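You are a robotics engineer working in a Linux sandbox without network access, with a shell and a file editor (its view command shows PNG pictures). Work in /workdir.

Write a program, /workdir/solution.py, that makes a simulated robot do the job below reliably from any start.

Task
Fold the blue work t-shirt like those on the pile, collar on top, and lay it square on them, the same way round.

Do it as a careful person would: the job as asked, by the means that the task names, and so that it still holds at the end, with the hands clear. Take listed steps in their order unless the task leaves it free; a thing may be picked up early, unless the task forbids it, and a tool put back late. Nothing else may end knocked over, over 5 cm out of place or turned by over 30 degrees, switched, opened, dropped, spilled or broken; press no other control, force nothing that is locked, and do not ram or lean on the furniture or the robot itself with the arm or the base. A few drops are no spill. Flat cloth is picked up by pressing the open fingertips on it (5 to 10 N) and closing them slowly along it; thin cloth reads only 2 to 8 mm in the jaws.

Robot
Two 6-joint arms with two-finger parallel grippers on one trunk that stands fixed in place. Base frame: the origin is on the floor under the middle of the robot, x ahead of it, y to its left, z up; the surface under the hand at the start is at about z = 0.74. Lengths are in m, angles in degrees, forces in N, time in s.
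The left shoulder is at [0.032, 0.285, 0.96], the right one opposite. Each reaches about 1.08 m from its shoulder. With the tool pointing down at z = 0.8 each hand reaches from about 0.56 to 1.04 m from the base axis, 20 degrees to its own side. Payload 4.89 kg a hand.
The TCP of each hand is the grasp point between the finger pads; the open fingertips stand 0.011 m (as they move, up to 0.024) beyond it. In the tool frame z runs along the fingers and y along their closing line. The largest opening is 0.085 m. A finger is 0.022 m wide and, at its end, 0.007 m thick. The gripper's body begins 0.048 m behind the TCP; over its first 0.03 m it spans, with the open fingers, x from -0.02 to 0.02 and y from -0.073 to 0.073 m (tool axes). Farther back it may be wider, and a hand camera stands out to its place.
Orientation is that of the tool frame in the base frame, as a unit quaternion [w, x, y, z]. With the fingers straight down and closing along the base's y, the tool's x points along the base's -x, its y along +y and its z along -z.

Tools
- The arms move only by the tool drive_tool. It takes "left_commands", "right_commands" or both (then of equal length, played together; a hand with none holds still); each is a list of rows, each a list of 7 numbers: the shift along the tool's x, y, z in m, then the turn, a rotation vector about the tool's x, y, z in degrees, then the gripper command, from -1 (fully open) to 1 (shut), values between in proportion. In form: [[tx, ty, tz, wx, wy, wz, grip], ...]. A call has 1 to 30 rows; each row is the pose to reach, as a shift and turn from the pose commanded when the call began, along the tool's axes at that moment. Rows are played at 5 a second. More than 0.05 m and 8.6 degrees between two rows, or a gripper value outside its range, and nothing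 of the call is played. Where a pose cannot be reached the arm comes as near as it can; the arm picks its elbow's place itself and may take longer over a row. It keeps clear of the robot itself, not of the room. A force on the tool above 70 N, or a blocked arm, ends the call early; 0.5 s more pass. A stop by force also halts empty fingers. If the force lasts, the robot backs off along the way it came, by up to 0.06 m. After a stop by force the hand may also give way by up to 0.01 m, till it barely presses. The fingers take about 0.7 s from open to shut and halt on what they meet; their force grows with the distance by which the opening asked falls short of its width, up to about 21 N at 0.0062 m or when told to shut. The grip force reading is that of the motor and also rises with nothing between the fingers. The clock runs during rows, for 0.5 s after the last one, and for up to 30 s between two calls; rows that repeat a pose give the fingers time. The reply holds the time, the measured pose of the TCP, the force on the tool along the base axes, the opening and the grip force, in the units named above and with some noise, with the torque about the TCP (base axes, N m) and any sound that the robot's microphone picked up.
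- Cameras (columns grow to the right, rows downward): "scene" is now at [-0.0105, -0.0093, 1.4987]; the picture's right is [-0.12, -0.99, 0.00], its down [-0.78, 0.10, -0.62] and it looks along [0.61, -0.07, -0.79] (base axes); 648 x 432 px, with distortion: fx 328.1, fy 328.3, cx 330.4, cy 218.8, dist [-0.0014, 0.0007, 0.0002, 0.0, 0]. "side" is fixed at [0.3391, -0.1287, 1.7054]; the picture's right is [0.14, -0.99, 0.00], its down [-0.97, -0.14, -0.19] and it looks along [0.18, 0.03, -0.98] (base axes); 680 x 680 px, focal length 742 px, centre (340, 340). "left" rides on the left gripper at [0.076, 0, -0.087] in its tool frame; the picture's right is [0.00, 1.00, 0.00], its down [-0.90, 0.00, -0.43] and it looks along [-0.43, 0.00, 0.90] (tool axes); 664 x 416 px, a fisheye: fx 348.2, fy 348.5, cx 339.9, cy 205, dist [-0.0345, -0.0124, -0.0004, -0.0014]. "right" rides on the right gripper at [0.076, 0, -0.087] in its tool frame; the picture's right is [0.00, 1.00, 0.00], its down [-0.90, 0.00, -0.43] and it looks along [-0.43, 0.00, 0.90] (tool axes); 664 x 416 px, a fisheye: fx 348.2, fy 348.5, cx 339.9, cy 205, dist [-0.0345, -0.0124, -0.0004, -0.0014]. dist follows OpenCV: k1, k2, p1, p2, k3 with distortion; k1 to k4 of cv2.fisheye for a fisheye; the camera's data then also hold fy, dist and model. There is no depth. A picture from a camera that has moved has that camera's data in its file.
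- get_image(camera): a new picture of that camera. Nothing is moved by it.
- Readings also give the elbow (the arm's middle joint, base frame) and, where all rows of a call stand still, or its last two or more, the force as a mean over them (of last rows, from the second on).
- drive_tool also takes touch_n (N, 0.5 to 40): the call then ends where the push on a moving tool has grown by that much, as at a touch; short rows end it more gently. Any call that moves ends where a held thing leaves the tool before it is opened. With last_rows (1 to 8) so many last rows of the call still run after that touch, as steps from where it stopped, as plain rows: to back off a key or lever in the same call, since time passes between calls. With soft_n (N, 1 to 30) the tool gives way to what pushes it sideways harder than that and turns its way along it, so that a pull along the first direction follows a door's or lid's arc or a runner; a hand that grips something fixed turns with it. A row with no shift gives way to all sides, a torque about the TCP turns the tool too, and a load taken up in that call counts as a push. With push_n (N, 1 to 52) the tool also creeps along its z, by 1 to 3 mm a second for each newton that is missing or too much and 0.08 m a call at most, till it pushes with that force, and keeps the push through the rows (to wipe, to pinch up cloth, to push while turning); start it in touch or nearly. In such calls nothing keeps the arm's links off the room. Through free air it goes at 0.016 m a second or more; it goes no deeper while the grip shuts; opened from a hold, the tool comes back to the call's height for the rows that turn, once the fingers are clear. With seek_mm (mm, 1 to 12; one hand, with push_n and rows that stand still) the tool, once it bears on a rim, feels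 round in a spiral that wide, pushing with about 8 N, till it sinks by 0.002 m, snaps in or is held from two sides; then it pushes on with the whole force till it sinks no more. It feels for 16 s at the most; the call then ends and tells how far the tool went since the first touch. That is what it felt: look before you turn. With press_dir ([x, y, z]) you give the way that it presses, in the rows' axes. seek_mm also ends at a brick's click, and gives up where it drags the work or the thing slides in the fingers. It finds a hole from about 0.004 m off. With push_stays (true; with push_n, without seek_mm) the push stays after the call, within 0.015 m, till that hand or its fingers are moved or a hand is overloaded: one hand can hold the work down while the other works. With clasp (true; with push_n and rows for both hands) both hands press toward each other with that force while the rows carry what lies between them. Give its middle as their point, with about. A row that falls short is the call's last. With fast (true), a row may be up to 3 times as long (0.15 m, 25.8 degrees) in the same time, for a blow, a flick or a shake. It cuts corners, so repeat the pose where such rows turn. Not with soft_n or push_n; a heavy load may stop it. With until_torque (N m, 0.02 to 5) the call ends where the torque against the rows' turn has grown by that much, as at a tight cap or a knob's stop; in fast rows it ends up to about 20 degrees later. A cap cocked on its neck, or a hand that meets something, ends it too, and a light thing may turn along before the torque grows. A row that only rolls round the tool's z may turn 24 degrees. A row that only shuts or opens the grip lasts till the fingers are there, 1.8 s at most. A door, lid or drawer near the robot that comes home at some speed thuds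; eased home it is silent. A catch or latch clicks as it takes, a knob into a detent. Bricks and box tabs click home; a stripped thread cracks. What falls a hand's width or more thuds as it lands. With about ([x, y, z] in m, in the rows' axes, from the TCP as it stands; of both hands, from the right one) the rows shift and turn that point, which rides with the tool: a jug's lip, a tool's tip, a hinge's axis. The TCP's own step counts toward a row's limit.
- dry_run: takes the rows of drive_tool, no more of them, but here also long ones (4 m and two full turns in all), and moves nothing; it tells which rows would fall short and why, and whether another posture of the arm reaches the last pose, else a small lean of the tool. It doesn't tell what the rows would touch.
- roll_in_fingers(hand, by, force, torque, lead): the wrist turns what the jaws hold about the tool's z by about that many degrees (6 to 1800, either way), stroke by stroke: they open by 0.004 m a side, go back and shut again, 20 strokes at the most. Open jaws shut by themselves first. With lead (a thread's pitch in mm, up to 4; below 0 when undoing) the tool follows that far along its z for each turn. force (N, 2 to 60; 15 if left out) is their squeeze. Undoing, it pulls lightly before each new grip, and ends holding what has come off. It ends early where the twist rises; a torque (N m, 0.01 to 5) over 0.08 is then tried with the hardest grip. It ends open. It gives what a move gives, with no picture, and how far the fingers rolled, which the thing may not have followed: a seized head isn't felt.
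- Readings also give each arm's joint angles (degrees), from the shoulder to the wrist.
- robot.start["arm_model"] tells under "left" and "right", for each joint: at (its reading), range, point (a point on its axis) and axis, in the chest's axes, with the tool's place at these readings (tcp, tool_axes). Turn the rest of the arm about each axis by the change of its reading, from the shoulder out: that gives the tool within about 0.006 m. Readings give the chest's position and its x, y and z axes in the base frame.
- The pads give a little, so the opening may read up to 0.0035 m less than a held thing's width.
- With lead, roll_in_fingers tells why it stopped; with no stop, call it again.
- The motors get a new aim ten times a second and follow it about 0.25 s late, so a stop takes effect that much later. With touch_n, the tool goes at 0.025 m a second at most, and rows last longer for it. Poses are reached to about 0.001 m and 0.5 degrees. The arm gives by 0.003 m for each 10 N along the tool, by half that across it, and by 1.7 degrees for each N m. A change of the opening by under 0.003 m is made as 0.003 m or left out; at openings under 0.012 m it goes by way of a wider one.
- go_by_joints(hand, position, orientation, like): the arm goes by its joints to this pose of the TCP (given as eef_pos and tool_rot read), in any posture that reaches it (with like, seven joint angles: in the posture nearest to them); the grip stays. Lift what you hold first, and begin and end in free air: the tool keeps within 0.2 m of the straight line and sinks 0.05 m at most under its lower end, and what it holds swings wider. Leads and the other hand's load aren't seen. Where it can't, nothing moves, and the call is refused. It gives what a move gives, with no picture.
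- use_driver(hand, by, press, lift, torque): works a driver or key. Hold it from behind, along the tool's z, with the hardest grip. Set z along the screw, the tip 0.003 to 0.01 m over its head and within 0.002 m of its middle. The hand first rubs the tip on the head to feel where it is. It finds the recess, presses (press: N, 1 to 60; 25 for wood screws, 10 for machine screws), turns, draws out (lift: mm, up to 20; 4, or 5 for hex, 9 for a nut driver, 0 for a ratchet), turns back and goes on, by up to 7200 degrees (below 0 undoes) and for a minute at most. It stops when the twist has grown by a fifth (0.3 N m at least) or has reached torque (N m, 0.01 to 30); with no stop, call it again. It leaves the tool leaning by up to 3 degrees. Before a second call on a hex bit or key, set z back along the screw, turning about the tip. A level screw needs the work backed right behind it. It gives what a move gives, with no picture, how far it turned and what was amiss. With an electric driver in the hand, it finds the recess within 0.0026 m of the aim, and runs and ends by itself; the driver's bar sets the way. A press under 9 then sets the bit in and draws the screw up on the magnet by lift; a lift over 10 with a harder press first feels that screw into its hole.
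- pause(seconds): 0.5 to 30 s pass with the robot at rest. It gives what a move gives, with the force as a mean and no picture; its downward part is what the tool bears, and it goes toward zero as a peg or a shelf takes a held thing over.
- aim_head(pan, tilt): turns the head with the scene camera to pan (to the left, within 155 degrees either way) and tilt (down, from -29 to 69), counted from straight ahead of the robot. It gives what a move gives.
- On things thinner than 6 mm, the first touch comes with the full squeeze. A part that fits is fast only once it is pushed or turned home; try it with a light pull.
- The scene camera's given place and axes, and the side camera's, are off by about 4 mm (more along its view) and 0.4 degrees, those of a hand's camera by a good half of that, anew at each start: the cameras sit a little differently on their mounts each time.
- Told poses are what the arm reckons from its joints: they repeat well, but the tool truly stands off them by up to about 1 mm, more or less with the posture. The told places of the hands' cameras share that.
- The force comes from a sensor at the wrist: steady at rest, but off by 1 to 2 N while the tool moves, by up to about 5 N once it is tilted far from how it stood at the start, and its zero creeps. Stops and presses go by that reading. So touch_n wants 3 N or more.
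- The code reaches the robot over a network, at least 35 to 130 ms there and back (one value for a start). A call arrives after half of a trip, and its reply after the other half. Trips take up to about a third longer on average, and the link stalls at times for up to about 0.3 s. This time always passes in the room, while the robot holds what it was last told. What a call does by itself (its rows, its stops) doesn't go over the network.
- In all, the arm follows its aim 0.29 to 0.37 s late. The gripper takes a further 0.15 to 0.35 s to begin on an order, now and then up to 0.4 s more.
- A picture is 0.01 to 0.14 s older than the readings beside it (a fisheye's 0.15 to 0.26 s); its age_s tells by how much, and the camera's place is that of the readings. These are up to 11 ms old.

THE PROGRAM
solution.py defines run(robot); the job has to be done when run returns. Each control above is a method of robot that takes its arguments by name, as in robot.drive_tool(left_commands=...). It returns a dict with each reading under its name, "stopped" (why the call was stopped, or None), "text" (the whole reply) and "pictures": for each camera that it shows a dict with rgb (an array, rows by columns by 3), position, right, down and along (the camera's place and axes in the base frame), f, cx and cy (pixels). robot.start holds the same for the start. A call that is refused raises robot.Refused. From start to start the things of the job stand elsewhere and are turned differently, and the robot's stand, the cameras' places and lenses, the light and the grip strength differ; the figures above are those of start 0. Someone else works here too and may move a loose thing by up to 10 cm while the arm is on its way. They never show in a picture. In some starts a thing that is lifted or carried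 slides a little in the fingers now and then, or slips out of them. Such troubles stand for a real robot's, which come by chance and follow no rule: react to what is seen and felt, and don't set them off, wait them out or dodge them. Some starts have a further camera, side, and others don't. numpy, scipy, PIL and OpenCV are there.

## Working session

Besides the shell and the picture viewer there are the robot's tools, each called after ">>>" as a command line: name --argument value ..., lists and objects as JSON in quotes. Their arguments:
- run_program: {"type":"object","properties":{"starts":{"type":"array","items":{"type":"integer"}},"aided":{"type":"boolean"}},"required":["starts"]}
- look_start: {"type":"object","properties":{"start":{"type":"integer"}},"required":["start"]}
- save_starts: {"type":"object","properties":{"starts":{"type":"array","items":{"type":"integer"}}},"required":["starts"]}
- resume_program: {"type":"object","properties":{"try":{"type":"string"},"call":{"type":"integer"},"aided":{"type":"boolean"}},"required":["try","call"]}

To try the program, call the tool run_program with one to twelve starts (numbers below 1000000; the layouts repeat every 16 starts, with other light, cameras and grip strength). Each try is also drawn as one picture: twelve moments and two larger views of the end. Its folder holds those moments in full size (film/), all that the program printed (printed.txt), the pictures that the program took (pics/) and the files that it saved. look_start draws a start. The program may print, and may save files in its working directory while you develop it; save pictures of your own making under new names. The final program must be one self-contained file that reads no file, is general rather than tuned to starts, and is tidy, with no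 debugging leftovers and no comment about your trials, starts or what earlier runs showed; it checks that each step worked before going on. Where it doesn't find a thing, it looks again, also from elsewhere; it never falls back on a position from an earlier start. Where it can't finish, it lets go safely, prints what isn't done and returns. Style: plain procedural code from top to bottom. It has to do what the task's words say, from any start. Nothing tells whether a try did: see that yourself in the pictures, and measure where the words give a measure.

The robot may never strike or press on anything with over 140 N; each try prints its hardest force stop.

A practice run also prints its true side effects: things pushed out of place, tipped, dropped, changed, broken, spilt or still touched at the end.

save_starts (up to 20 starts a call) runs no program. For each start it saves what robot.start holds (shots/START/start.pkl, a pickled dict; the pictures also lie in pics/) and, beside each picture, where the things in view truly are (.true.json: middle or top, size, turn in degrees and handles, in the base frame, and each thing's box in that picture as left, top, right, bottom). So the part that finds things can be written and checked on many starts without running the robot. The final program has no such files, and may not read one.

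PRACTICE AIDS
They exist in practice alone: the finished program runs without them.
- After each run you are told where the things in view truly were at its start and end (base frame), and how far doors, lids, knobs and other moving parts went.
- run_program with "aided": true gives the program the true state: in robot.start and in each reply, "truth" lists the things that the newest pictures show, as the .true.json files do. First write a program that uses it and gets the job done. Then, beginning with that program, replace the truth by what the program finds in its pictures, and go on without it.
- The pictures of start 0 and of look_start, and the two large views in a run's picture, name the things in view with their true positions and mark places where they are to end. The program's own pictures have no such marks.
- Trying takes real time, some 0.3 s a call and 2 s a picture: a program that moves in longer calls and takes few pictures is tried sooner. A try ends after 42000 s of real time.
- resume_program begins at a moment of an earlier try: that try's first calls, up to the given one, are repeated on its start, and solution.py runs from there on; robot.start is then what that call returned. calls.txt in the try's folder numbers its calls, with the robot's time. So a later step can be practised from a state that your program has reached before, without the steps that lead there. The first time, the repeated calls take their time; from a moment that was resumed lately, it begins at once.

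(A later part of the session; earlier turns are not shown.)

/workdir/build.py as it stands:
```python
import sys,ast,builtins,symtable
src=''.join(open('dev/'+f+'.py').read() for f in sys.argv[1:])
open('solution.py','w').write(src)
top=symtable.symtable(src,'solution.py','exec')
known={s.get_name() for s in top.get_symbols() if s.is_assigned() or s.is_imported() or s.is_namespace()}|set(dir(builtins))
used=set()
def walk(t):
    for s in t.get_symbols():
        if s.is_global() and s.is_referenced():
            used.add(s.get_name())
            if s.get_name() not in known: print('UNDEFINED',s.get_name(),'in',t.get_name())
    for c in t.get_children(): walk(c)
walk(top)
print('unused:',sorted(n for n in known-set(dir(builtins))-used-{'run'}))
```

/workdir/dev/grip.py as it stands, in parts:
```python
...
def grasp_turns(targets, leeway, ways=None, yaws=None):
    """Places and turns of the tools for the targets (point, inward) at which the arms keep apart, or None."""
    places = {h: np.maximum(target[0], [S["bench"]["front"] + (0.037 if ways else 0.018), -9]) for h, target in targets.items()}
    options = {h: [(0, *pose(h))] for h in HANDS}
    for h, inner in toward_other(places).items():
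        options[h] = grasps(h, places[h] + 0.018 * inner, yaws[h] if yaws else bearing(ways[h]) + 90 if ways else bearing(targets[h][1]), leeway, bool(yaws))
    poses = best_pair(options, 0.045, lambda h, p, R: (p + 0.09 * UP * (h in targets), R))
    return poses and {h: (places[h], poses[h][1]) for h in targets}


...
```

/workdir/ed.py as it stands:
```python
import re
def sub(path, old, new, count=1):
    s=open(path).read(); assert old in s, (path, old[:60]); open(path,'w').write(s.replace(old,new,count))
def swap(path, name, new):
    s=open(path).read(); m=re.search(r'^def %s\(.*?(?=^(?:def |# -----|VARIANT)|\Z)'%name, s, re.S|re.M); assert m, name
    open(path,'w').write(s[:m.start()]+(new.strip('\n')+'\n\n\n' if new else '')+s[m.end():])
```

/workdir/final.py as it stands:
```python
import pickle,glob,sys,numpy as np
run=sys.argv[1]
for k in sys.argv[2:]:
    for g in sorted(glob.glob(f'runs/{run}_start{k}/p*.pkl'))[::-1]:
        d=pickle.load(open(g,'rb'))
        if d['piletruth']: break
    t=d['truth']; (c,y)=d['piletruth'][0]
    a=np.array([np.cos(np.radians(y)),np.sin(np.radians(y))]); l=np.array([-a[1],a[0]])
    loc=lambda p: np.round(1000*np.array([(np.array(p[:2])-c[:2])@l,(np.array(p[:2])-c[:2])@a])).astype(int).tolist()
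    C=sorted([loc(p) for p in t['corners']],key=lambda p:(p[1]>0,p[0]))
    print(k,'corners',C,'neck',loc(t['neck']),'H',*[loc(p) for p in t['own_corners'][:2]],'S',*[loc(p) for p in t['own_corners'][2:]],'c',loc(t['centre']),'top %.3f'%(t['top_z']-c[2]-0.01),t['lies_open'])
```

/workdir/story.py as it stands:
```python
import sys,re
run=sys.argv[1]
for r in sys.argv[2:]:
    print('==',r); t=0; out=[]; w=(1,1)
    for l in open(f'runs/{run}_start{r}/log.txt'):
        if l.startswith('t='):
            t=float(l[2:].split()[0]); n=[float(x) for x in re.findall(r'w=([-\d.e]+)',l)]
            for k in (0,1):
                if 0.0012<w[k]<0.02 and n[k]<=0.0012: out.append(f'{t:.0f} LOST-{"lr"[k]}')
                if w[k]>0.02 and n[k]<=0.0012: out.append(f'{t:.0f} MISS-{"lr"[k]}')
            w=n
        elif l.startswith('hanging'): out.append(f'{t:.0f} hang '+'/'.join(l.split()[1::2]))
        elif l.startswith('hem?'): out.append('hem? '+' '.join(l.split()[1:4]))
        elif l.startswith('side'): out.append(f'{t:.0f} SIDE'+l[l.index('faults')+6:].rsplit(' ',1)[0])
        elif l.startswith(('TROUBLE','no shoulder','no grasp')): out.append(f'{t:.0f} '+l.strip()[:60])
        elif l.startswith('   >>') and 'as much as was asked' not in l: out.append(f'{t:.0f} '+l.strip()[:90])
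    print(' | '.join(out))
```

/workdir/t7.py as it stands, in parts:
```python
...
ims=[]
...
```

View /workdir/v/m0.png

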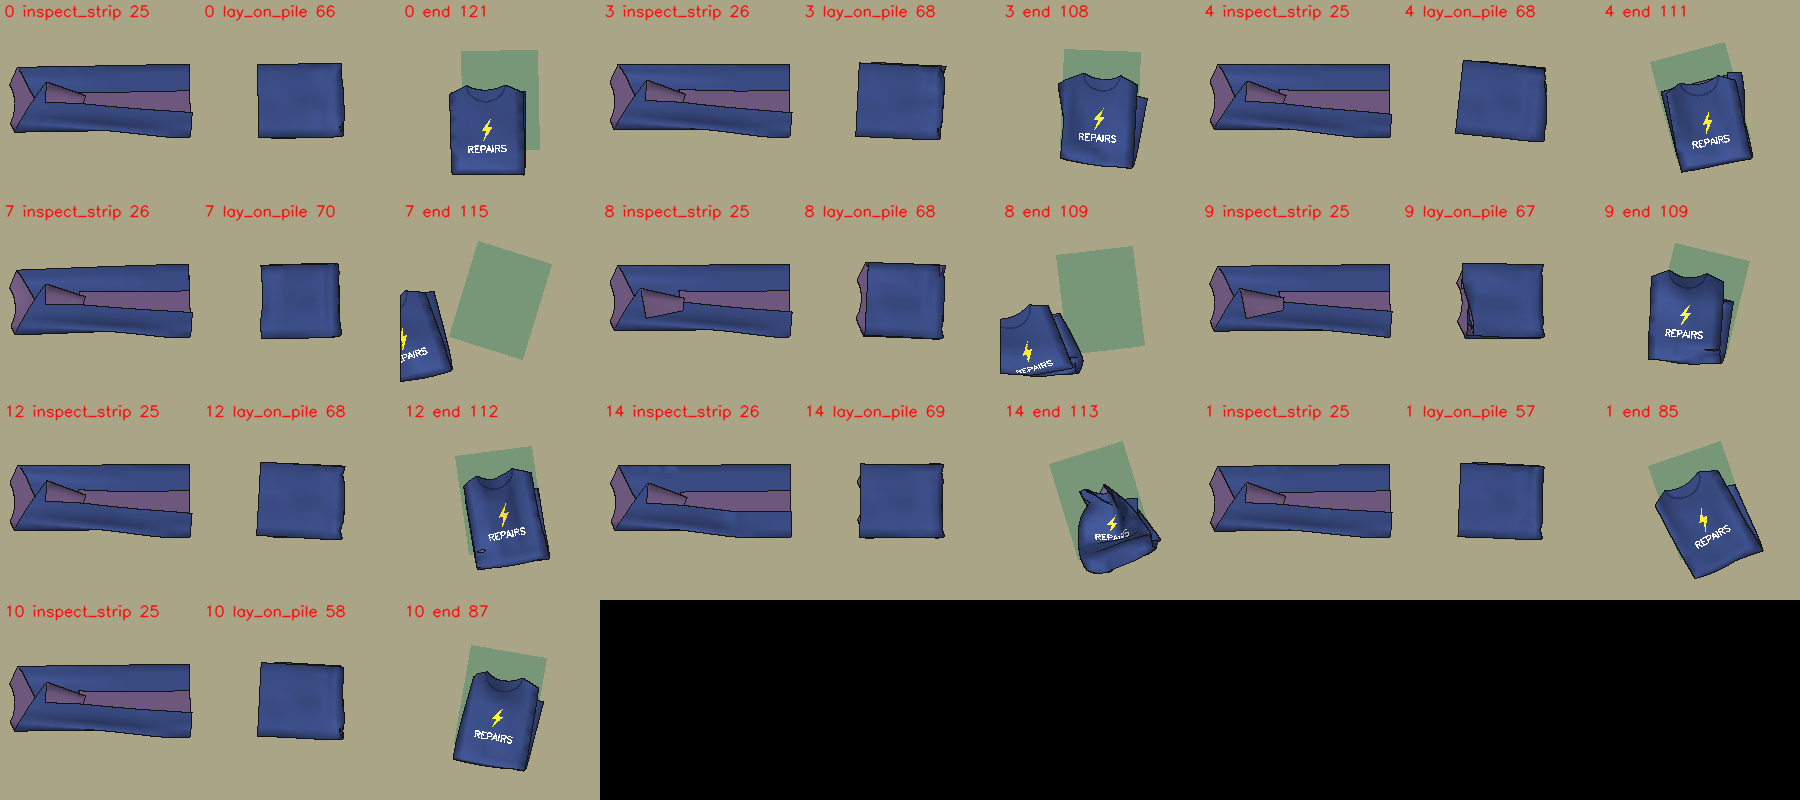

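```bash
cd /workdir && cat > /tmp/e.py <<'EOF'
from ed import sub, swap
sub('dev/grip.py','places[h] + 0.018 * inner,','places[h] + (0.0 if ways else 0.018) * inner,')
EOF
PYTHONPATH=. python3 /tmp/e.py && python3 build.py core shape survey grip spread fold exp res; grep -n "chdir\|mkdir" sim/bot.py | head; f=$(ls -t $(find /tmp sim -name log.txt -mmin -30 2>/dev/null) | head -1); echo $f; grep -v -E "^   (truth|pic)" $f | grep -A12 "^last grip" | cut -c1-200; grep "pile goal" $f; grep -n "pile" sim/bot.py | cut -c1-220
```

```text
unused: ['TIME_LIMIT']
155:    os.makedirs(f'/tmp/s{seed}',exist_ok=True); os.chdir(f'/tmp/s{seed}'); os.system('rm -f *')
/tmp/s10/log.txt
last grip [0.61, 0.205] 0.226 0.33
t=64.6 n=30 real=2 | l [0.811 0.074 1.194] F[-0.7, -0.6, -0.2] w=0.004 | r [ 0.656 -0.091  1.194] F[0.7, 0.6, -0.8] w=0.004
t=67.9 n=13 real=1 | l [ 0.833 -0.181  1.175] F[-0.3, -0.8, -0.3] w=0.004 | r [ 0.804 -0.405  1.179] F[0.3, 0.8, -0.7] w=0.004
t=73.2 n=23 real=2 | l [ 0.51  -0.124  0.826] F[-0.0, -0.8, 0.7] w=0.004 | r [ 0.471 -0.347  0.826] F[0.1, 1.0, -0.1] w=0.004
sweep 0.045 left [-0.17  0.03 -0.98] [-0.17  0.03 -0.98] right [-0.17  0.03 -0.98] [-0.17  0.03 -0.98]
t=76.7 n=10 real=1 | l [ 0.449 -0.113  0.878] F[0.0, 0.0, 0.0] w=0.035 | r [ 0.409 -0.336  0.878] F[0.0, 0.0, 0.0] w=0.035
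t=79.6 n=11 real=1 | l [0.42 0.62 1.05] F[0.0, 0.0, 0.0] w=0.045 | r [ 0.409 -0.336  0.878] F[0.0, 0.0, 0.0] w=0.035
t=82.1 n=9 real=1 | l [0.42 0.62 1.05] F[0.0, 0.0, 0.0] w=0.045 | r [ 0.469 -0.231  1.14 ] F[0.0, 0.0, 0.0] w=0.085
top view [-0.154, -0.246] [0.138, 0.17] 888 [0.005, -0.14] 1.323
t=84.6 n=8 real=0 | l [0.42 0.62 1.05] F[0.0, 0.0, 0.0] w=0.045 | r [ 0.735 -0.278  0.94 ] F[0.0, 0.0, 0.0] w=0.085
collar [0.002, 0.141] 0.86676335
TROUBLE the shirt does not lie square on the pile
t=86.8 n=6 real=0 | l [0.42 0.62 1.05] F[0.0, 0.0, 0.0] w=0.045 | r [ 0.42 -0.4   1.05] F[0.0, 0.0, 0.0] w=0.045
pile goal [0.636, -0.261, -10.0]
11:    G={}; exec(compile(open(path).read(),'<solution>','exec'),G); return G
26:        s.start=pickle.load(open(f'/workdir/shots/{k}/start.pkl','rb')); s.pile=np.array(PILES[k])+[0,0,90]; s.home=s.pile.copy(); c.pile(s.pile)
27:        s.bench={'front':BENCH[k][0],'back':BENCH[k][0]+0.79,'left':BENCH[k][1],'right':s.pile[1]-0.47}; c.e['PAR'][8:10]=BENCH[k]
38:        return [{'name':'blue','centre':[*HEAPS[s.k],0.78],'own_corners':[p(-.237,.674),p(.237,.674),p(-.365,.157),p(.365,.157)],'neck':p(0,.025),'top_z':round(float(s.c.X[:,2].max()),3)},{'name':'folded','centre':s.p
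47:        a=np.radians(s.pile[2]); d=xy[:2]-s.pile[:2]
63:                a=np.radians(s.pile[2]); ax,ay=np.array([np.cos(a),np.sin(a)]),np.array([-np.sin(a),np.cos(a)])
64:                f=np.array([tip[:2]+R[:2,1]*g*(s.w[h]/2+0.004) for g in(-1,1)])-s.pile[:2]; u,v=f@ax,f@ay; pen=0.154-np.abs(v)
66:                    if pen.max()>0.03: s.warn.append(f'{h} hit the pile {s.t:.0f}')
69:                        on=s.c.X[:,2]>0.777; on&=np.linalg.norm(s.c.X[:,:2]-s.pile[:2],axis=1)<0.28
70:                        if on.mean()>0.8: b=np.radians(turn); s.c.X[:,:2]=(s.c.X[:,:2]-s.pile[:2])@np.array([[np.cos(b),np.sin(b)],[-np.sin(b),np.cos(b)]])+s.pile[:2]+shift
71:                        s.pile=s.pile+[*shift,turn]; s.c.pile(s.pile)
125:        im[on]=(150,145,115); zb=np.where(on,dz/(T-0.002-o[2]),0).astype('f4'); a=np.radians(s.pile[2])
127:            x,y=hit(z); x=x-s.pile[0]; y=y-s.pile[1]; u,v=x*np.cos(a)+y*np.sin(a),y*np.cos(a)-x*np.sin(a)
157:    def survey(): S['pile']=b.pile.copy(); S['bench']=dict(b.bench); return b.c.X.mean(0)[:2].astype(float)
160:def score(b,pile=None):
161:    """size and edge errors of the folded shirt against the pile (cm), fill of its box, height"""
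162:    c=b.c; pile=b.pile if pile is None else pile; a=np.radians(pile[2]); d=c.X[:,:2]-pile[:2]; u,v=d@[np.cos(a),np.sin(a)],d@[-np.sin(a),np.cos(a)]
163:    im=c.view(pile[:2],0.6,300,bg=(0,0,0)); o=c.e['OUT'][:90000].reshape(300,300,4); m=o[...,3]!=0; box=cv2.minAreaRect(np.argwhere(m).astype('f4'))
164:    n=c.point((0,0.025))[:2]-pile[:2]
```

>>> run_program --starts '[48,50,51,52,54,55,56,57,59,60,61,62]' --aided true

```text
start 48: the program ran to its end; ended at 253 s after 154 calls; force stops 0; side effects: none; picture: runs/032_start48/film.png
truly, at the start (base frame, m): blue work t-shirt middle [0.54, -0.075, 0.781], its own corners (two of the hem, then the upper outer ends) [[0.399, -0.052, 0.742], [0.538, -0.057, 0.741], [0.467, -0.164, 0.743], [0.46, -0.007, 0.741]], the middle of its top edge [0.68, -0.062, 0.749], 13% lying open; folded blue work t-shirt middle [0.542, -0.512, 0.769], turned -89.0 degrees; folded blue work t-shirt middle [0.559, -0.508, 0.749], turned -92.0 degrees
truly, at the end (base frame, m): blue work t-shirt middle [0.512, -0.511, 0.792], its own corners (two of the hem, then the upper outer ends) [[0.643, -0.422, 0.791], [0.636, -0.613, 0.782], [0.613, -0.521, 0.798], [0.61, -0.502, 0.804]], the middle of its top edge [0.703, -0.489, 0.781], 31% lying open; folded blue work t-shirt middle [0.542, -0.512, 0.769], turned -88.0 degrees; folded blue work t-shirt middle [0.558, -0.507, 0.749], turned -91.0 degrees
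The shirt lies folded on the pile.

start 50: the program ran to its end; ended at 476 s after 284 calls; force stops 0; side effects: none; picture: runs/032_start50/film.png
truly, at the start (base frame, m): blue work t-shirt middle [0.553, 0.115, 0.781], its own corners (two of the hem, then the upper outer ends) [[0.413, 0.092, 0.742], [0.545, 0.132, 0.741], [0.512, 0.008, 0.743], [0.456, 0.154, 0.741]], the middle of its top edge [0.682, 0.172, 0.749], 13% lying open; folded blue work t-shirt middle [0.532, -0.461, 0.769], turned -87.0 degrees; folded blue work t-shirt middle [0.547, -0.454, 0.749], turned -90.0 degrees
truly, at the end (base frame, m): blue work t-shirt middle [0.51, -0.46, 0.791], its own corners (two of the hem, then the upper outer ends) [[0.637, -0.305, 0.783], [0.632, -0.583, 0.781], [0.587, -0.452, 0.784], [0.609, -0.483, 0.792]], the middle of its top edge [0.696, -0.463, 0.781], 32% lying open; folded blue work t-shirt middle [0.532, -0.461, 0.769], turned -87.0 degrees; folded blue work t-shirt middle [0.547, -0.454, 0.749], turned -90.0 degrees
The shirt lies folded on the pile.

start 51: the program ran to its end; ended at 320 s after 190 calls; force stops 0; side effects: none; picture: runs/032_start51/film.png
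truly, at the start (base frame, m): blue work t-shirt middle [0.806, 0.199, 0.781], its own corners (two of the hem, then the upper outer ends) [[0.672, 0.247, 0.742], [0.807, 0.218, 0.741], [0.718, 0.125, 0.743], [0.74, 0.28, 0.741]], the middle of its top edge [0.946, 0.186, 0.749], 13% lying open
truly, at the end (base frame, m): blue work t-shirt middle [0.753, -0.394, 0.791], its own corners (two of the hem, then the upper outer ends) [[0.889, -0.314, 0.781], [0.881, -0.539, 0.752], [0.828, -0.411, 0.799], [0.852, -0.353, 0.787]], the middle of its top edge [0.938, -0.396, 0.781], 31% lying open; folded blue work t-shirt middle [0.773, -0.384, 0.769], turned -90.0 degrees
Trouble: the shirt does not lie square on the pile
Not done: the shirt does not lie neatly folded on the pile.

start 52: the program ran to its end; ended at 268 s after 155 calls; force stops 0; side effects: none; picture: runs/032_start52/film.png
truly, at the start (base frame, m): blue work t-shirt middle [0.699, 0.151, 0.781], its own corners (two of the hem, then the upper outer ends) [[0.567, 0.204, 0.742], [0.701, 0.17, 0.741], [0.608, 0.08, 0.743], [0.635, 0.235, 0.741]], the middle of its top edge [0.839, 0.133, 0.749], 13% lying open
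truly, at the end (base frame, m): blue work t-shirt middle [0.8, -0.425, 0.792], its own corners (two of the hem, then the upper outer ends) [[0.914, -0.324, 0.788], [0.987, -0.502, 0.781], [0.897, -0.391, 0.79], [0.866, -0.391, 0.798]], the middle of its top edge [0.975, -0.37, 0.781], 30% lying open
Trouble: the collar does not lie over that of the shirt below
Not done: the shirt does not lie neatly folded on the pile.

start 54: the program ran to its end; ended at 254 s after 157 calls; force stops 0; side effects: none; picture: runs/032_start54/film.png
truly, at the start (base frame, m): blue work t-shirt middle [0.563, 0.177, 0.781], its own corners (two of the hem, then the upper outer ends) [[0.423, 0.207, 0.742], [0.561, 0.195, 0.741], [0.485, 0.092, 0.743], [0.486, 0.249, 0.741]], the middle of its top edge [0.703, 0.182, 0.749], 13% lying open; folded blue work t-shirt middle [0.538, -0.295, 0.769], turned -103.0 degrees; folded blue work t-shirt middle [0.553, -0.291, 0.749], turned -105.0 degrees
truly, at the end (base frame, m): blue work t-shirt middle [0.518, -0.29, 0.791], its own corners (two of the hem, then the upper outer ends) [[0.673, -0.231, 0.782], [0.606, -0.441, 0.79], [0.572, -0.297, 0.792], [0.614, -0.34, 0.785]], the middle of its top edge [0.704, -0.332, 0.781], 32% lying open; folded blue work t-shirt middle [0.538, -0.295, 0.769], turned -103.0 degrees; folded blue work t-shirt middle [0.553, -0.291, 0.749], turned -105.0 degrees
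The shirt lies folded on the pile.

start 55: the program ran to its end; ended at 362 s after 204 calls; force stops 0; side effects: none; picture: runs/032_start55/film.png
truly, at the start (base frame, m): blue work t-shirt middle [0.563, -0.425, 0.781], its own corners (two of the hem, then the upper outer ends) [[0.421, -0.411, 0.742], [0.559, -0.407, 0.741], [0.495, -0.518, 0.743], [0.478, -0.362, 0.741]], the middle of its top edge [0.701, -0.404, 0.749], 13% lying open
truly, at the end (base frame, m): blue work t-shirt middle [0.565, -0.875, 0.79], its own corners (two of the hem, then the upper outer ends) [[0.696, -0.812, 0.781], [0.641, -1.009, 0.745], [0.681, -0.943, 0.79], [0.674, -0.884, 0.789]], the middle of its top edge [0.751, -0.897, 0.781], 32% lying open
Trouble: the shirt does not lie square on the pile
Not done: the shirt does not lie neatly folded on the pile.

start 56: the program ran to its end; ended at 410 s after 232 calls; force stops 1, the hardest at 84 N; side effects: none; picture: runs/032_start56/film.png
truly, at the start (base frame, m): blue work t-shirt middle [0.531, 0.072, 0.781], its own corners (two of the hem, then the upper outer ends) [[0.391, 0.048, 0.742], [0.523, 0.089, 0.741], [0.491, -0.036, 0.743], [0.433, 0.11, 0.741]], the middle of its top edge [0.66, 0.129, 0.749], 13% lying open; folded blue work t-shirt middle [0.42, -0.468, 0.769], turned -83.0 degrees; folded blue work t-shirt middle [0.434, -0.455, 0.749], turned -86.0 degrees
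truly, at the end (base frame, m): blue work t-shirt middle [0.714, 0.309, 0.746], its own corners (two of the hem, then the upper outer ends) [[0.555, -0.039, 0.754], [0.782, -0.043, 0.745], [0.732, 0.446, 0.747], [0.409, 0.443, 0.741]], the middle of its top edge [0.744, 0.616, 0.742], 72% lying open; folded blue work t-shirt middle [0.42, -0.468, 0.769], turned -83.0 degrees; folded blue work t-shirt middle [0.434, -0.455, 0.749], turned -86.0 degrees
Trouble: no time
Not done: the shirt does not lie neatly folded on the pile.

start 57: the program ran to its end; ended at 343 s after 209 calls; force stops 0; side effects: none; picture: runs/032_start57/film.png
truly, at the start (base frame, m): blue work t-shirt middle [0.567, -0.054, 0.781], its own corners (two of the hem, then the upper outer ends) [[0.425, -0.042, 0.742], [0.563, -0.036, 0.741], [0.501, -0.148, 0.743], [0.482, 0.007, 0.741]], the middle of its top edge [0.706, -0.03, 0.749], 13% lying open; folded blue work t-shirt middle [0.607, -0.564, 0.769], turned -104.0 degrees; folded blue work t-shirt middle [0.622, -0.558, 0.749], turned -107.0 degrees
truly, at the end (base frame, m): blue work t-shirt middle [0.592, -0.57, 0.792], its own corners (two of the hem, then the upper outer ends) [[0.758, -0.497, 0.781], [0.689, -0.69, 0.785], [0.674, -0.596, 0.784], [0.693, -0.605, 0.79]], the middle of its top edge [0.778, -0.608, 0.781], 31% lying open; folded blue work t-shirt middle [0.605, -0.56, 0.769], turned -102.0 degrees; folded blue work t-shirt middle [0.624, -0.549, 0.749], turned -103.0 degrees
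The shirt lies folded on the pile.

start 59: the program ran to its end; ended at 249 s after 148 calls; force stops 0; side effects: none; picture: runs/032_start59/film.png
truly, at the start (base frame, m): blue work t-shirt middle [0.591, 0.018, 0.781], its own corners (two of the hem, then the upper outer ends) [[0.451, -0.006, 0.742], [0.583, 0.035, 0.741], [0.551, -0.09, 0.743], [0.493, 0.056, 0.741]], the middle of its top edge [0.72, 0.076, 0.749], 13% lying open; folded blue work t-shirt middle [0.626, -0.464, 0.769], turned -73.0 degrees; folded blue work t-shirt middle [0.638, -0.456, 0.749], turned -75.0 degrees
truly, at the end (base frame, m): blue work t-shirt middle [0.608, -0.47, 0.792], its own corners (two of the hem, then the upper outer ends) [[0.711, -0.348, 0.781], [0.769, -0.558, 0.781], [0.727, -0.456, 0.794], [0.69, -0.426, 0.795]], the middle of its top edge [0.775, -0.406, 0.781], 31% lying open; folded blue work t-shirt middle [0.626, -0.464, 0.769], turned -73.0 degrees; folded blue work t-shirt middle [0.638, -0.456, 0.749], turned -75.0 degrees
The shirt lies folded on the pile.

start 60: the program ran to its end; ended at 355 s after 205 calls; force stops 0; side effects: none; picture: runs/032_start60/film.png
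truly, at the start (base frame, m): blue work t-shirt middle [0.705, 0.064, 0.781], its own corners (two of the hem, then the upper outer ends) [[0.566, 0.029, 0.742], [0.695, 0.08, 0.741], [0.672, -0.047, 0.743], [0.604, 0.095, 0.741]], the middle of its top edge [0.829, 0.13, 0.749], 13% lying open; folded blue work t-shirt middle [0.744, -0.481, 0.769], turned -77.0 degrees; folded blue work t-shirt middle [0.756, -0.468, 0.749], turned -80.0 degrees
truly, at the end (base frame, m): blue work t-shirt middle [0.679, 0.05, 0.783], its own corners (two of the hem, then the upper outer ends) [[0.682, -0.063, 0.745], [0.68, -0.004, 0.761], [0.636, 0.037, 0.843], [0.614, 0.128, 0.747]], the middle of its top edge [0.577, 0.064, 0.757], 15% lying open; folded blue work t-shirt middle [0.744, -0.481, 0.769], turned -77.0 degrees; folded blue work t-shirt middle [0.756, -0.468, 0.749], turned -80.0 degrees
Trouble: the near side could not be taken
Trouble: the shirt could not be opened up
Not done: the shirt does not lie neatly folded on the pile.

start 61: the program ran to its end; ended at 379 s after 216 calls; force stops 0; side effects: none; picture: runs/032_start61/film.png
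truly, at the start (base frame, m): blue work t-shirt middle [0.548, -0.001, 0.781], its own corners (two of the hem, then the upper outer ends) [[0.407, 0.019, 0.742], [0.545, 0.017, 0.741], [0.477, -0.092, 0.743], [0.466, 0.065, 0.741]], the middle of its top edge [0.688, 0.015, 0.749], 13% lying open; folded blue work t-shirt middle [0.592, -0.432, 0.769], turned -77.0 degrees; folded blue work t-shirt middle [0.604, -0.42, 0.749], turned -79.0 degrees
truly, at the end (base frame, m): blue work t-shirt middle [0.655, 0.115, 0.779], its own corners (two of the hem, then the upper outer ends) [[0.611, 0.035, 0.779], [0.631, 0.021, 0.832], [0.68, 0.071, 0.765], [0.712, 0.179, 0.746]], the middle of its top edge [0.617, 0.01, 0.741], 16% lying open; folded blue work t-shirt middle [0.592, -0.432, 0.769], turned -77.0 degrees; folded blue work t-shirt middle [0.604, -0.42, 0.749], turned -79.0 degrees
Trouble: the shirt could not be opened up
Not done: the shirt does not lie neatly folded on the pile.

start 62: the program ran to its end; ended at 314 s after 193 calls; force stops 0; side effects: none; picture: runs/032_start62/film.png
truly, at the start (base frame, m): blue work t-shirt middle [0.704, -0.128, 0.781], its own corners (two of the hem, then the upper outer ends) [[0.561, -0.127, 0.742], [0.698, -0.11, 0.741], [0.645, -0.227, 0.743], [0.614, -0.073, 0.741]], the middle of its top edge [0.84, -0.094, 0.749], 13% lying open
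truly, at the end (base frame, m): blue work t-shirt middle [0.724, -0.602, 0.79], its own corners (two of the hem, then the upper outer ends) [[0.804, -0.48, 0.781], [0.912, -0.681, 0.762], [0.821, -0.579, 0.791], [0.82, -0.596, 0.798]], the middle of its top edge [0.893, -0.529, 0.781], 31% lying open
The shirt lies folded on the pile.
```

```bash
cd /workdir && cp -r dev old/dev032 && python3 story.py 032 48 50 51 52 54 55 56 57 59 60 61 62 | sed 's/hang //g; s/face //g' | fold -w 240; python3 final.py 032 48 50 51 54 57 59; for k in 48 50 51 52 54 55 57 59 62; do echo "== $k"; grep -E "^(slack|strip \[|near fold|top view|collar \[|pile seen|pile goal)" runs/032_start$k/log.txt | cut -c1-150; done
```

```text
== 48
22 0.696/0.0 | 41 0.42/0.69 | 62 0.512/0.576 | hem? 0.465 0.003 0.039 | 82 0.62/0.479 | 106 0.516/0.65 | 120 SIDE [0.623, -0.144, 0.19, 0.166, 0.8] True | 132 0.476/0.664 | 142 SIDE [0.412, 0.062, 0.283, 0.172, 0.36] False
== 50
20 0.648/0.0 | 38 0.28/0.68 | 58 0.704/0.525 | 65 no shoulder [0.502, 0.156] [0.569, 0.1] | 82 0.408/0.825 | 105 0.504/0.727 | hem? 0.464 0.002 0.009 | 126 0.624/0.481 | 149 0.508/0.618 | 164 SIDE [0.0, 0.039, 0.103, 0.083, 1.0] False | 175
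 0.5/0.677 | 186 SIDE [0.173, -0.038, 0.33, -0.015, 0.56] True | 196 >> stopped in row 3 (right hand): the held thing left the tool; the commanded pose is now  | 198 LOST-r | 205 0.752/0.0 | 222 0.372/0.7 | 245 0.508/0.622 | 266 0.568/0.596
 | hem? 0.449 0.004 0.018 | 288 0.636/0.451 | 310 0.488/0.615 | 326 SIDE [0.067, -0.806, 0.074, 0.061, 1.84] False | 337 0.512/0.653 | 349 SIDE [0.0, -0.567, 0.367, 0.267, 0.84] True | 361 0.464/0.667 | 372 SIDE [0.628, -0.01, 0.186, -0.006
, 0.68] False
== 51
26 0.696/0.0 | 45 0.396/0.69 | 67 0.516/0.597 | hem? 0.459 0.003 0.016 | 88 0.6/0.472 | 113 0.5/0.646 | 128 SIDE [1.072, -0.419, 0.278, -0.296, 0.2] True | 140 0.512/0.641 | 151 SIDE [0.0, 0.342, 0.319, 0.033, 0.44] False | 163 0.504/0.669 
| 174 SIDE [0.0, -0.348, 0.379, 0.119, 0.48] True | 185 0.424/0.659 | 196 SIDE [0.376, 0.373, 0.38, -0.145, 0.52] False | 301 TROUBLE the shirt does not lie square on the pile | 311 >> stopped in row 3 (right hand): the held thing left the 
tool; the commanded pose is now 
== 52
23 0.72/0.0 | 42 0.424/0.714 | 64 0.524/0.582 | hem? 0.4 0.006 0.035 | 87 0.616/0.483 | 112 0.516/0.654 | 127 SIDE [0.308, -0.296, 0.426, -0.077, 0.52] True | 138 0.448/0.656 | 149 SIDE [0.343, -0.07, 0.241, -0.058, 0.16] False | 249 TROUBL
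E the collar does not lie over that of the shirt below | 258 >> stopped in row 3 (right hand): the held thing left the tool; the commanded pose is now 
== 54
22 0.548/0.0 | 41 0.392/0.589 | 62 0.672/0.449 | hem? 0.427 0.003 0.009 | 84 0.632/0.481 | 107 0.516/0.648 | 121 SIDE [0.0, -0.07, 0.131, 0.298, 1.52] False | 132 0.524/0.666 | 144 SIDE [0.073, -0.09, 0.266, 0.14, 0.92] True | 156 0.468/0.6
66 | 166 SIDE [0.0, 0.258, 0.355, 0.142, 0.8] False
== 55
25 0.74/0.0 | 44 0.364/0.694 | 66 0.536/0.516 | 88 0.552/0.59 | 112 0.452/0.716 | 133 0.488/0.711 | hem? 0.461 0.006 0.021 | 154 0.592/0.458 | 178 0.52/0.616 | 194 SIDE [0.0, -0.729, 0.124, 0.258, 1.4] False | 205 0.488/0.666 | 216 SIDE [0.
0, -0.513, 0.224, 0.12, 0.68] True | 229 0.424/0.66 | 241 SIDE [0.0, 0.011, 0.384, 0.132, 0.44] False | 341 TROUBLE the shirt does not lie square on the pile | 353 >> stopped in row 3 (right hand): the held thing left the tool; the commande
d pose is now 
== 56
31 0.648/0.0 | 51 0.212/0.717 | 72 0.696/0.302 | 93 0.412/0.761 | 115 0.636/0.478 | hem? 0.375 0.01 0.065 | 137 0.372/0.728 | 160 0.7/0.403 | hem? 0.369 0.002 0.06 | 183 0.6/0.645 | 198 SIDE [2.418, -2.819, 2.826, -0.958, 2.96] False | 206 
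>> stops so far: 1, the hardest at 84 N / stopped in row 2 (left hand): the force on the t | 208 >> stops so far: 1, the hardest at 84 N | 209 >> stops so far: 1, the hardest at 84 N | 212 0.86/0.0 | 212 >> stops so far: 1, the hardest at 8
4 N | 217 >> stops so far: 1, the hardest at 84 N | 222 >> stops so far: 1, the hardest at 84 N | 224 >> stops so far: 1, the hardest at 84 N | 226 >> stops so far: 1, the hardest at 84 N | 232 0.444/0.831 | 232 >> stops so far: 1, the hard
est at 84 N | 238 >> stops so far: 1, the hardest at 84 N | 242 >> stops so far: 1, the hardest at 84 N | 245 >> stops so far: 1, the hardest at 84 N | 247 >> stops so far: 1, the hardest at 84 N | 249 >> stops so far: 1, the hardest at 84 
N | 255 0.668/0.555 | 255 >> stops so far: 1, the hardest at 84 N | 261 >> stops so far: 1, the hardest at 84 N | 264 >> stops so far: 1, the hardest at 84 N | 267 >> stops so far: 1, the hardest at 84 N | 269 >> stops so far: 1, the hardes
t at 84 N | 271 >> stops so far: 1, the hardest at 84 N | 276 0.492/0.711 | 276 >> stops so far: 1, the hardest at 84 N | hem? 0.457 0.008 0.016 | 282 >> stops so far: 1, the hardest at 84 N | 286 >> stops so far: 1, the hardest at 84 N | 2
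89 >> stops so far: 1, the hardest at 84 N | 291 >> stops so far: 1, the hardest at 84 N | 293 >> stops so far: 1, the hardest at 84 N | 298 0.64/0.475 | 298 >> stops so far: 1, the hardest at 84 N | 304 >> stops so far: 1, the hardest at 8
4 N | 307 >> stops so far: 1, the hardest at 84 N | 309 >> stops so far: 1, the hardest at 84 N | 311 >> stops so far: 1, the hardest at 84 N | 313 >> stops so far: 1, the hardest at 84 N | 315 >> stops so far: 1, the hardest at 84 N | 317 
>> stops so far: 1, the hardest at 84 N | 321 >> stops so far: 1, the hardest at 84 N | 322 0.488/0.625 | 322 >> stops so far: 1, the hardest at 84 N | 328 >> stops so far: 1, the hardest at 84 N | 330 >> stops so far: 1, the hardest at 84 
N | 333 >> stops so far: 1, the hardest at 84 N | 337 SIDE [0.0, -0.759, 0.137, 0.034, 0.56] False | 337 >> stops so far: 1, the hardest at 84 N | 340 >> stops so far: 1, the hardest at 84 N | 342 >> stops so far: 1, the hardest at 84 N | 3
44 >> stops so far: 1, the hardest at 84 N | 347 >> stops so far: 1, the hardest at 84 N | 348 0.528/0.648 | 348 >> stops so far: 1, the hardest at 84 N | 353 >> stops so far: 1, the hardest at 84 N | 355 >> stops so far: 1, the hardest at 
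84 N | 357 >> stops so far: 1, the hardest at 84 N | 359 SIDE [0.0, -1.048, 0.257, 0.329, 1.12] True | 359 >> stops so far: 1, the hardest at 84 N | 362 >> stops so far: 1, the hardest at 84 N | 364 >> stops so far: 1, the hardest at 84 N |
 366 >> stops so far: 1, the hardest at 84 N | 369 >> stops so far: 1, the hardest at 84 N | 371 0.484/0.631 | 371 >> stops so far: 1, the hardest at 84 N | 376 >> stops so far: 1, the hardest at 84 N | 378 >> stops so far: 1, the hardest a
t 84 N | 380 >> stops so far: 1, the hardest at 84 N | 382 SIDE [0.521, -0.064, 0.301, 0.518, 2.2] False | 382 >> stops so far: 1, the hardest at 84 N | 385 >> stops so far: 1, the hardest at 84 N | 387 >> stops so far: 1, the hardest at 84
 N | 388 >> stops so far: 1, the hardest at 84 N | 392 >> stops so far: 1, the hardest at 84 N | 393 0.492/0.664 | 393 >> stops so far: 1, the hardest at 84 N | 399 >> stops so far: 1, the hardest at 84 N | 401 >> stops so far: 1, the harde
st at 84 N | 403 >> stops so far: 1, the hardest at 84 N | 406 SIDE [0.0, -0.998, 0.648, 0.199, 0.68] True | 406 TROUBLE no time | 406 >> stops so far: 1, the hardest at 84 N
== 57
20 0.728/0.0 | 38 0.42/0.706 | 59 0.568/0.555 | hem? 0.355 0.013 0.055 | 79 0.672/0.572 | 102 0.4/0.788 | 122 0.532/0.712 | hem? 0.462 0.003 0.009 | 143 0.624/0.484 | 167 0.528/0.637 | 182 SIDE [0.0, -0.375, 0.048, 0.143, 1.28] False | 193 
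0.528/0.662 | 204 SIDE [0.0, -0.388, 0.36, 0.023, 0.36] True | 215 0.456/0.655 | 224 SIDE [0.149, 0.217, 0.529, -0.207, 0.52] False | 335 >> stopped in row 3 (right hand): the held thing left the tool; the commanded pose is now 
== 59
22 0.676/0.0 | 42 0.372/0.691 | 64 0.544/0.523 | hem? 0.424 0.012 0.05 | 86 0.588/0.426 | hem? 0.458 0.014 0.054 | 110 0.56/0.615 | 125 SIDE [0.0, -0.32, 0.024, 0.653, 3.48] True | 137 0.444/0.66 | 148 SIDE [0.287, -0.015, 0.208, -0.1, 0.4]
 False
== 60
20 0.708/0.0 | 39 0.46/0.742 | hem? 0.348 0.003 0.03 | 60 0.512/0.686 | hem? 0.46 0.002 0.01 | 81 0.62/0.494 | 106 0.516/0.644 | 121 SIDE [0.0, -0.947, 0.318, -0.25, 1.76] True | 132 0.576/0.623 | 142 SIDE [0.208, -0.985, 0.652, -0.003, 0.3
2] False | 144 TROUBLE the near side could not be taken | 162 0.764/0.0 | 180 0.324/0.756 | 202 0.484/0.598 | hem? 0.444 0.009 0.019 | 222 0.696/0.471 | hem? 0.404 0.03 0.095 | 248 0.512/0.616 | 263 SIDE [0.0, -4.385, 0.352, 0.648, 1.6] Fal
se | 276 0.708/0.0 | 298 0.456/0.714 | 320 0.592/0.559 | 336 TROUBLE the shirt could not be opened up
== 61
22 0.728/0.0 | 40 0.252/0.701 | 62 0.608/0.554 | 84 0.392/0.799 | 106 0.536/0.631 | hem? 0.467 0.003 0.014 | 127 0.644/0.473 | 151 0.504/0.615 | 168 SIDE [0.0, -0.972, 0.224, 0.119, 1.04] False | 180 0.528/0.653 | 192 SIDE [0.0, -0.869, 0.2
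27, 0.264, 0.8] True | 202 >> stopped in row 3 (left hand): the held thing left the tool; the commanded pose is now t | 204 LOST-l | 210 0.712/0.0 | 228 0.276/0.681 | 251 0.448/0.582 | 272 0.672/0.47 | hem? 0.453 0.024 0.114 | 296 0.424/0.6
27 | 311 SIDE [1.08, -4.487, 2.674, 1.203, 4.68] True | 324 0.656/0.0 | 343 0.468/0.679 | hem? 0.343 0.004 0.032 | 358 TROUBLE the shirt could not be opened up
== 62
21 0.672/0.0 | 39 0.276/0.726 | 59 0.668/0.573 | 82 0.424/0.813 | 102 0.528/0.717 | hem? 0.464 0.003 0.01 | 123 0.624/0.473 | 145 0.512/0.615 | 160 SIDE [0.0, -0.472, 0.079, 0.175, 1.52] False | 171 0.528/0.661 | 183 SIDE [0.0, -0.222, 0.26
, 0.086, 0.68] True | 194 0.456/0.658 | 206 SIDE [0.054, 0.273, 0.268, 0.035, 0.48] False | 305 >> stopped in row 3 (right hand): the held thing left the tool; the commanded pose is now 
48 corners [[-138, -196], [116, -197], [-127, 147], [157, 132]] neck [17, 162] H [86, 104] [-104, 90] S [-11, 71] [8, 68] c [2, -30] top 0.038 0.31
50 corners [[-132, -195], [126, -188], [-143, 145], [138, 150]] neck [-11, 164] H [150, 113] [-127, 93] S [6, 55] [-26, 76] c [2, -22] top 0.040 0.32
51 corners [[-131, -186], [130, -182], [-179, 115], [119, 154]] neck [-12, 165] H [70, 116] [-155, 108] S [-27, 55] [31, 79] c [-10, -20] top 0.040 0.31
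54 corners [[-141, -182], [131, -185], [-132, 149], [167, 137]] neck [1, 170] H [93, 117] [-127, 99] S [6, 34] [-27, 84] c [0, -21] top 0.038 0.32
57 corners [[-134, -185], [114, -177], [-167, 144], [153, 144]] neck [-11, 179] H [93, 137] [-110, 109] S [-21, 75] [-26, 95] c [-12, -11] top 0.042 0.31
59 corners [[-129, -181], [128, -192], [-154, 145], [155, 129]] neck [12, 159] H [86, 115] [-132, 109] S [-22, 99] [18, 72] c [0, -19] top 0.035 0.31
== 48
slack [-0.006, 0.02]
near fold [0.466, 0.05] -92.694 short -0.003 -0.026
strip [0.624, 0.388, -91.31] length 0.687 width 0.278
pile seen [0.542, -0.519, 0.421] 0.267 [([0.542, -0.512, 0.769], 1.0), ([0.559, -0.508, 0.749], -2.0)]
pile goal [0.542, -0.479, 5.0]
pile seen [0.541, -0.488, 5.525] 0.263 [([0.539, -0.481, 0.769], 6.0), ([0.554, -0.475, 0.749], 2.0)]
top view [-0.136, -0.188] [0.136, 0.154] 1044 [0.002, -0.081] -0.254
top view [-0.156, -0.204] [0.164, 0.172] 902 [0.005, -0.086] -5.702
collar [0.024, 0.18] 0.71406275
pile seen [0.525, -0.52, 3.53] 0.286 [([0.542, -0.512, 0.769], 2.0), ([0.558, -0.507, 0.749], -1.0)]
== 50
slack [-0.01, 0.01]
near fold [0.457, 0.125] -91.79 short -0.002 0.002
strip [0.626, 0.459, -92.492] length 0.692 width 0.275
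pile seen [0.535, -0.465, 2.507] 0.266 [([0.532, -0.461, 0.769], 3.0), ([0.547, -0.454, 0.749], 0.0)]
pile goal [0.535, -0.465, 2.507]
top view [-0.136, -0.188] [0.138, 0.154] 1023 [0.003, -0.082] -0.186
top view [-0.156, -0.202] [0.154, 0.17] 917 [0.008, -0.068] 1.393
collar [-0.004, 0.194] 0.585016
== 51
slack [-0.007, 0.028]
near fold [0.566, 0.258] -91.967 short -0.03 -0.029
strip [0.743, 0.642, -92.286] length 0.683 width 0.27
pile seen [0.776, -0.39, -2.522] 0.266 [([0.772, -0.385, 0.769], -2.0), ([0.789, -0.384, 0.749], -5.0)]
pile goal [0.776, -0.26, 13.078]
pile seen [0.766, -0.263, 16.148] 0.261 [([0.762, -0.262, 0.769], 16.0), ([0.776, -0.261, 0.749], 13.0)]
top view [-0.136, -0.188] [0.136, 0.15] 1012 [0.001, -0.082] 0.131
top view [-0.166, -0.2] [0.148, 0.168] 865 [0.013, -0.08] 6.832
collar [-0.003, 0.184] 0.8790167
pile seen [0.766, -0.396, -2.35] 0.278 [([0.773, -0.384, 0.769], 0.0), ([0.792, -0.37, 0.749], -1.0)]
== 52
slack [-0.008, 0.016]
near fold [0.526, 0.247] -93.344 short 0.0 -0.022
strip [0.692, 0.635, -91.853] length 0.684 width 0.275
pile seen [0.824, -0.408, 16.243] 0.269 [([0.82, -0.407, 0.769], 16.0), ([0.832, -0.398, 0.749], 14.0)]
pile goal [0.824, -0.278, 22.0]
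pile seen [0.811, -0.289, 26.533] 0.263 [([0.804, -0.286, 0.769], 27.0), ([0.814, -0.292, 0.749], 24.0)]
top view [-0.134, -0.188] [0.14, 0.154] 1087 [0.005, -0.081] -0.167
top view [-0.16, -0.204] [0.138, 0.158] 850 [0.003, -0.099] -2.016
collar [0.001, 0.161] 0.6488671
pile seen [0.815, -0.416, 15.936] 0.284 [([0.823, -0.402, 0.769], 18.0), ([0.833, -0.39, 0.749], 16.0)]
== 54
slack [-0.012, 0.024]
near fold [0.449, 0.246] -91.443 short 0.001 -0.014
strip [0.613, 0.647, -91.024] length 0.681 width 0.276
pile seen [0.541, -0.298, -12.962] 0.264 [([0.538, -0.295, 0.769], -13.0), ([0.553, -0.291, 0.749], -15.0)]
pile goal [0.541, -0.298, -12.962]
top view [-0.134, -0.188] [0.138, 0.152] 1049 [0.001, -0.082] -0.216
top view [-0.152, -0.198] [0.16, 0.164] 858 [0.013, -0.078] 0.398
collar [0.009, 0.188] 0.81737924
== 55
slack [-0.017, 0.023]
near fold [0.471, 0.07] -92.173 short 0.006 -0.044
strip [0.612, 0.411, -90.053] length 0.678 width 0.27
pile seen [0.566, -0.879, -17.182] 0.266 [([0.562, -0.878, 0.769], -17.0), ([0.576, -0.87, 0.749], -20.0)]
pile goal [0.566, -0.479, 14.0]
pile seen [0.562, -0.481, 16.921] 0.261 [([0.558, -0.482, 0.769], 17.0), ([0.572, -0.481, 0.749], 14.0)]
top view [-0.136, -0.188] [0.136, 0.154] 1012 [0.002, -0.082] 0.644
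top view [-0.172, -0.198] [0.152, 0.176] 817 [0.008, -0.069] 4.528
collar [0.001, 0.195] 0.9222614
pile seen [0.576, -0.869, -12.355] 0.304 [([0.579, -0.864, 0.769], -11.0), ([0.604, -0.846, 0.749], -13.0)]
== 57
slack [-0.004, 0.039]
near fold [0.464, 0.15] -91.725 short 0.016 0.017
strip [0.623, 0.475, -90.869] length 0.678 width 0.275
pile seen [0.61, -0.568, -14.342] 0.268 [([0.607, -0.564, 0.769], -14.0), ([0.622, -0.558, 0.749], -17.0)]
pile goal [0.61, -0.408, 4.858]
pile seen [0.61, -0.411, 6.32] 0.264 [([0.605, -0.408, 0.769], 6.0), ([0.62, -0.402, 0.749], 3.0)]
top view [-0.136, -0.19] [0.138, 0.152] 1021 [0.001, -0.082] 0.069
top view [-0.158, -0.194] [0.152, 0.18] 900 [0.004, -0.072] 1.13
collar [0.001, 0.196] 0.768976
pile seen [0.603, -0.572, -11.752] 0.277 [([0.605, -0.56, 0.769], -12.0), ([0.624, -0.549, 0.749], -13.0)]
== 59
slack [-0.002, 0.015]
near fold [0.461, 0.162] -92.433 short -0.011 -0.048
strip [0.617, 0.497, -90.45] length 0.674 width 0.275
pile seen [0.629, -0.465, 16.838] 0.266 [([0.626, -0.464, 0.769], 17.0), ([0.638, -0.456, 0.749], 15.0)]
pile goal [0.629, -0.465, 16.838]
top view [-0.134, -0.186] [0.138, 0.152] 1005 [0.002, -0.081] -0.24
top view [-0.154, -0.2] [0.164, 0.166] 863 [0.011, -0.087] -2.48
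collar [0.022, 0.182] 0.8260769
== 62
slack [-0.004, 0.02]
near fold [0.458, 0.166] -90.873 short 0.019 0.006
strip [0.614, 0.513, -91.194] length 0.685 width 0.273
pile seen [0.731, -0.582, 16.21] 0.264 [([0.727, -0.581, 0.769], 17.0), ([0.739, -0.573, 0.749], 14.0)]
pile goal [0.731, -0.392, 22.0]
pile seen [0.711, -0.402, 27.782] 0.261 [([0.706, -0.402, 0.769], 28.0), ([0.715, -0.407, 0.749], 25.0)]
top view [-0.134, -0.188] [0.138, 0.148] 1025 [0.002, -0.083] -0.154
top view [-0.158, -0.196] [0.15, 0.164] 836 [-0.003, -0.075] 1.517
collar [-0.003, 0.192] 0.6555188
pile seen [0.736, -0.591, 21.272] 0.311 [([0.734, -0.578, 0.769], 21.0), ([0.743, -0.564, 0.749], 19.0)]
```

```bash
cd /workdir && cat > fin.py <<'EOF'
import sys,glob,cv2,numpy as np
# fin.py RUN NAME INDEX COLS STARTS : one named debug picture of each start
run,name,idx,C=sys.argv[1],sys.argv[2],int(sys.argv[3]),int(sys.argv[4]); ims=[]
for k in sys.argv[5:]:
    fs=sorted(glob.glob(f'runs/{run}_start{k}/d*_{name}.png'))
    im=cv2.imread(fs[idx])
    if name=='pile': im=im[70:350,195:475]
    if name=='head_end': im=im[135:325,235:425]
    im=(255*np.clip(im/np.percentile(im,97),0,1)**0.7).astype('u1'); W=1800//C; im=cv2.resize(im,(W,W*im.shape[0]//im.shape[1]),interpolation=cv2.INTER_CUBIC)
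    cv2.putText(im,k,(5,25),0,0.8,(0,0,255),2); ims.append(im)
while len(ims)%C: ims.append(ims[0]*0)
cv2.imwrite('v/m0.png',np.vstack([np.hstack(ims[i:i+C]) for i in range(0,len(ims),C)]))
EOF
python3 fin.py 032 pile -1 5 48 50 51 52 54 55 57 59 62; cp v/m0.png v/m1.png; python3 fin.py 032 head_end -1 5 48 50 51 52 54 55 57 59 62; python3 -c "
import cv2,numpy as np
cv2.imwrite('v/m0.png',np.vstack([cv2.imread('v/m1.png'),cv2.imread('v/m0.png')]))"
```

```text
(no output)
```

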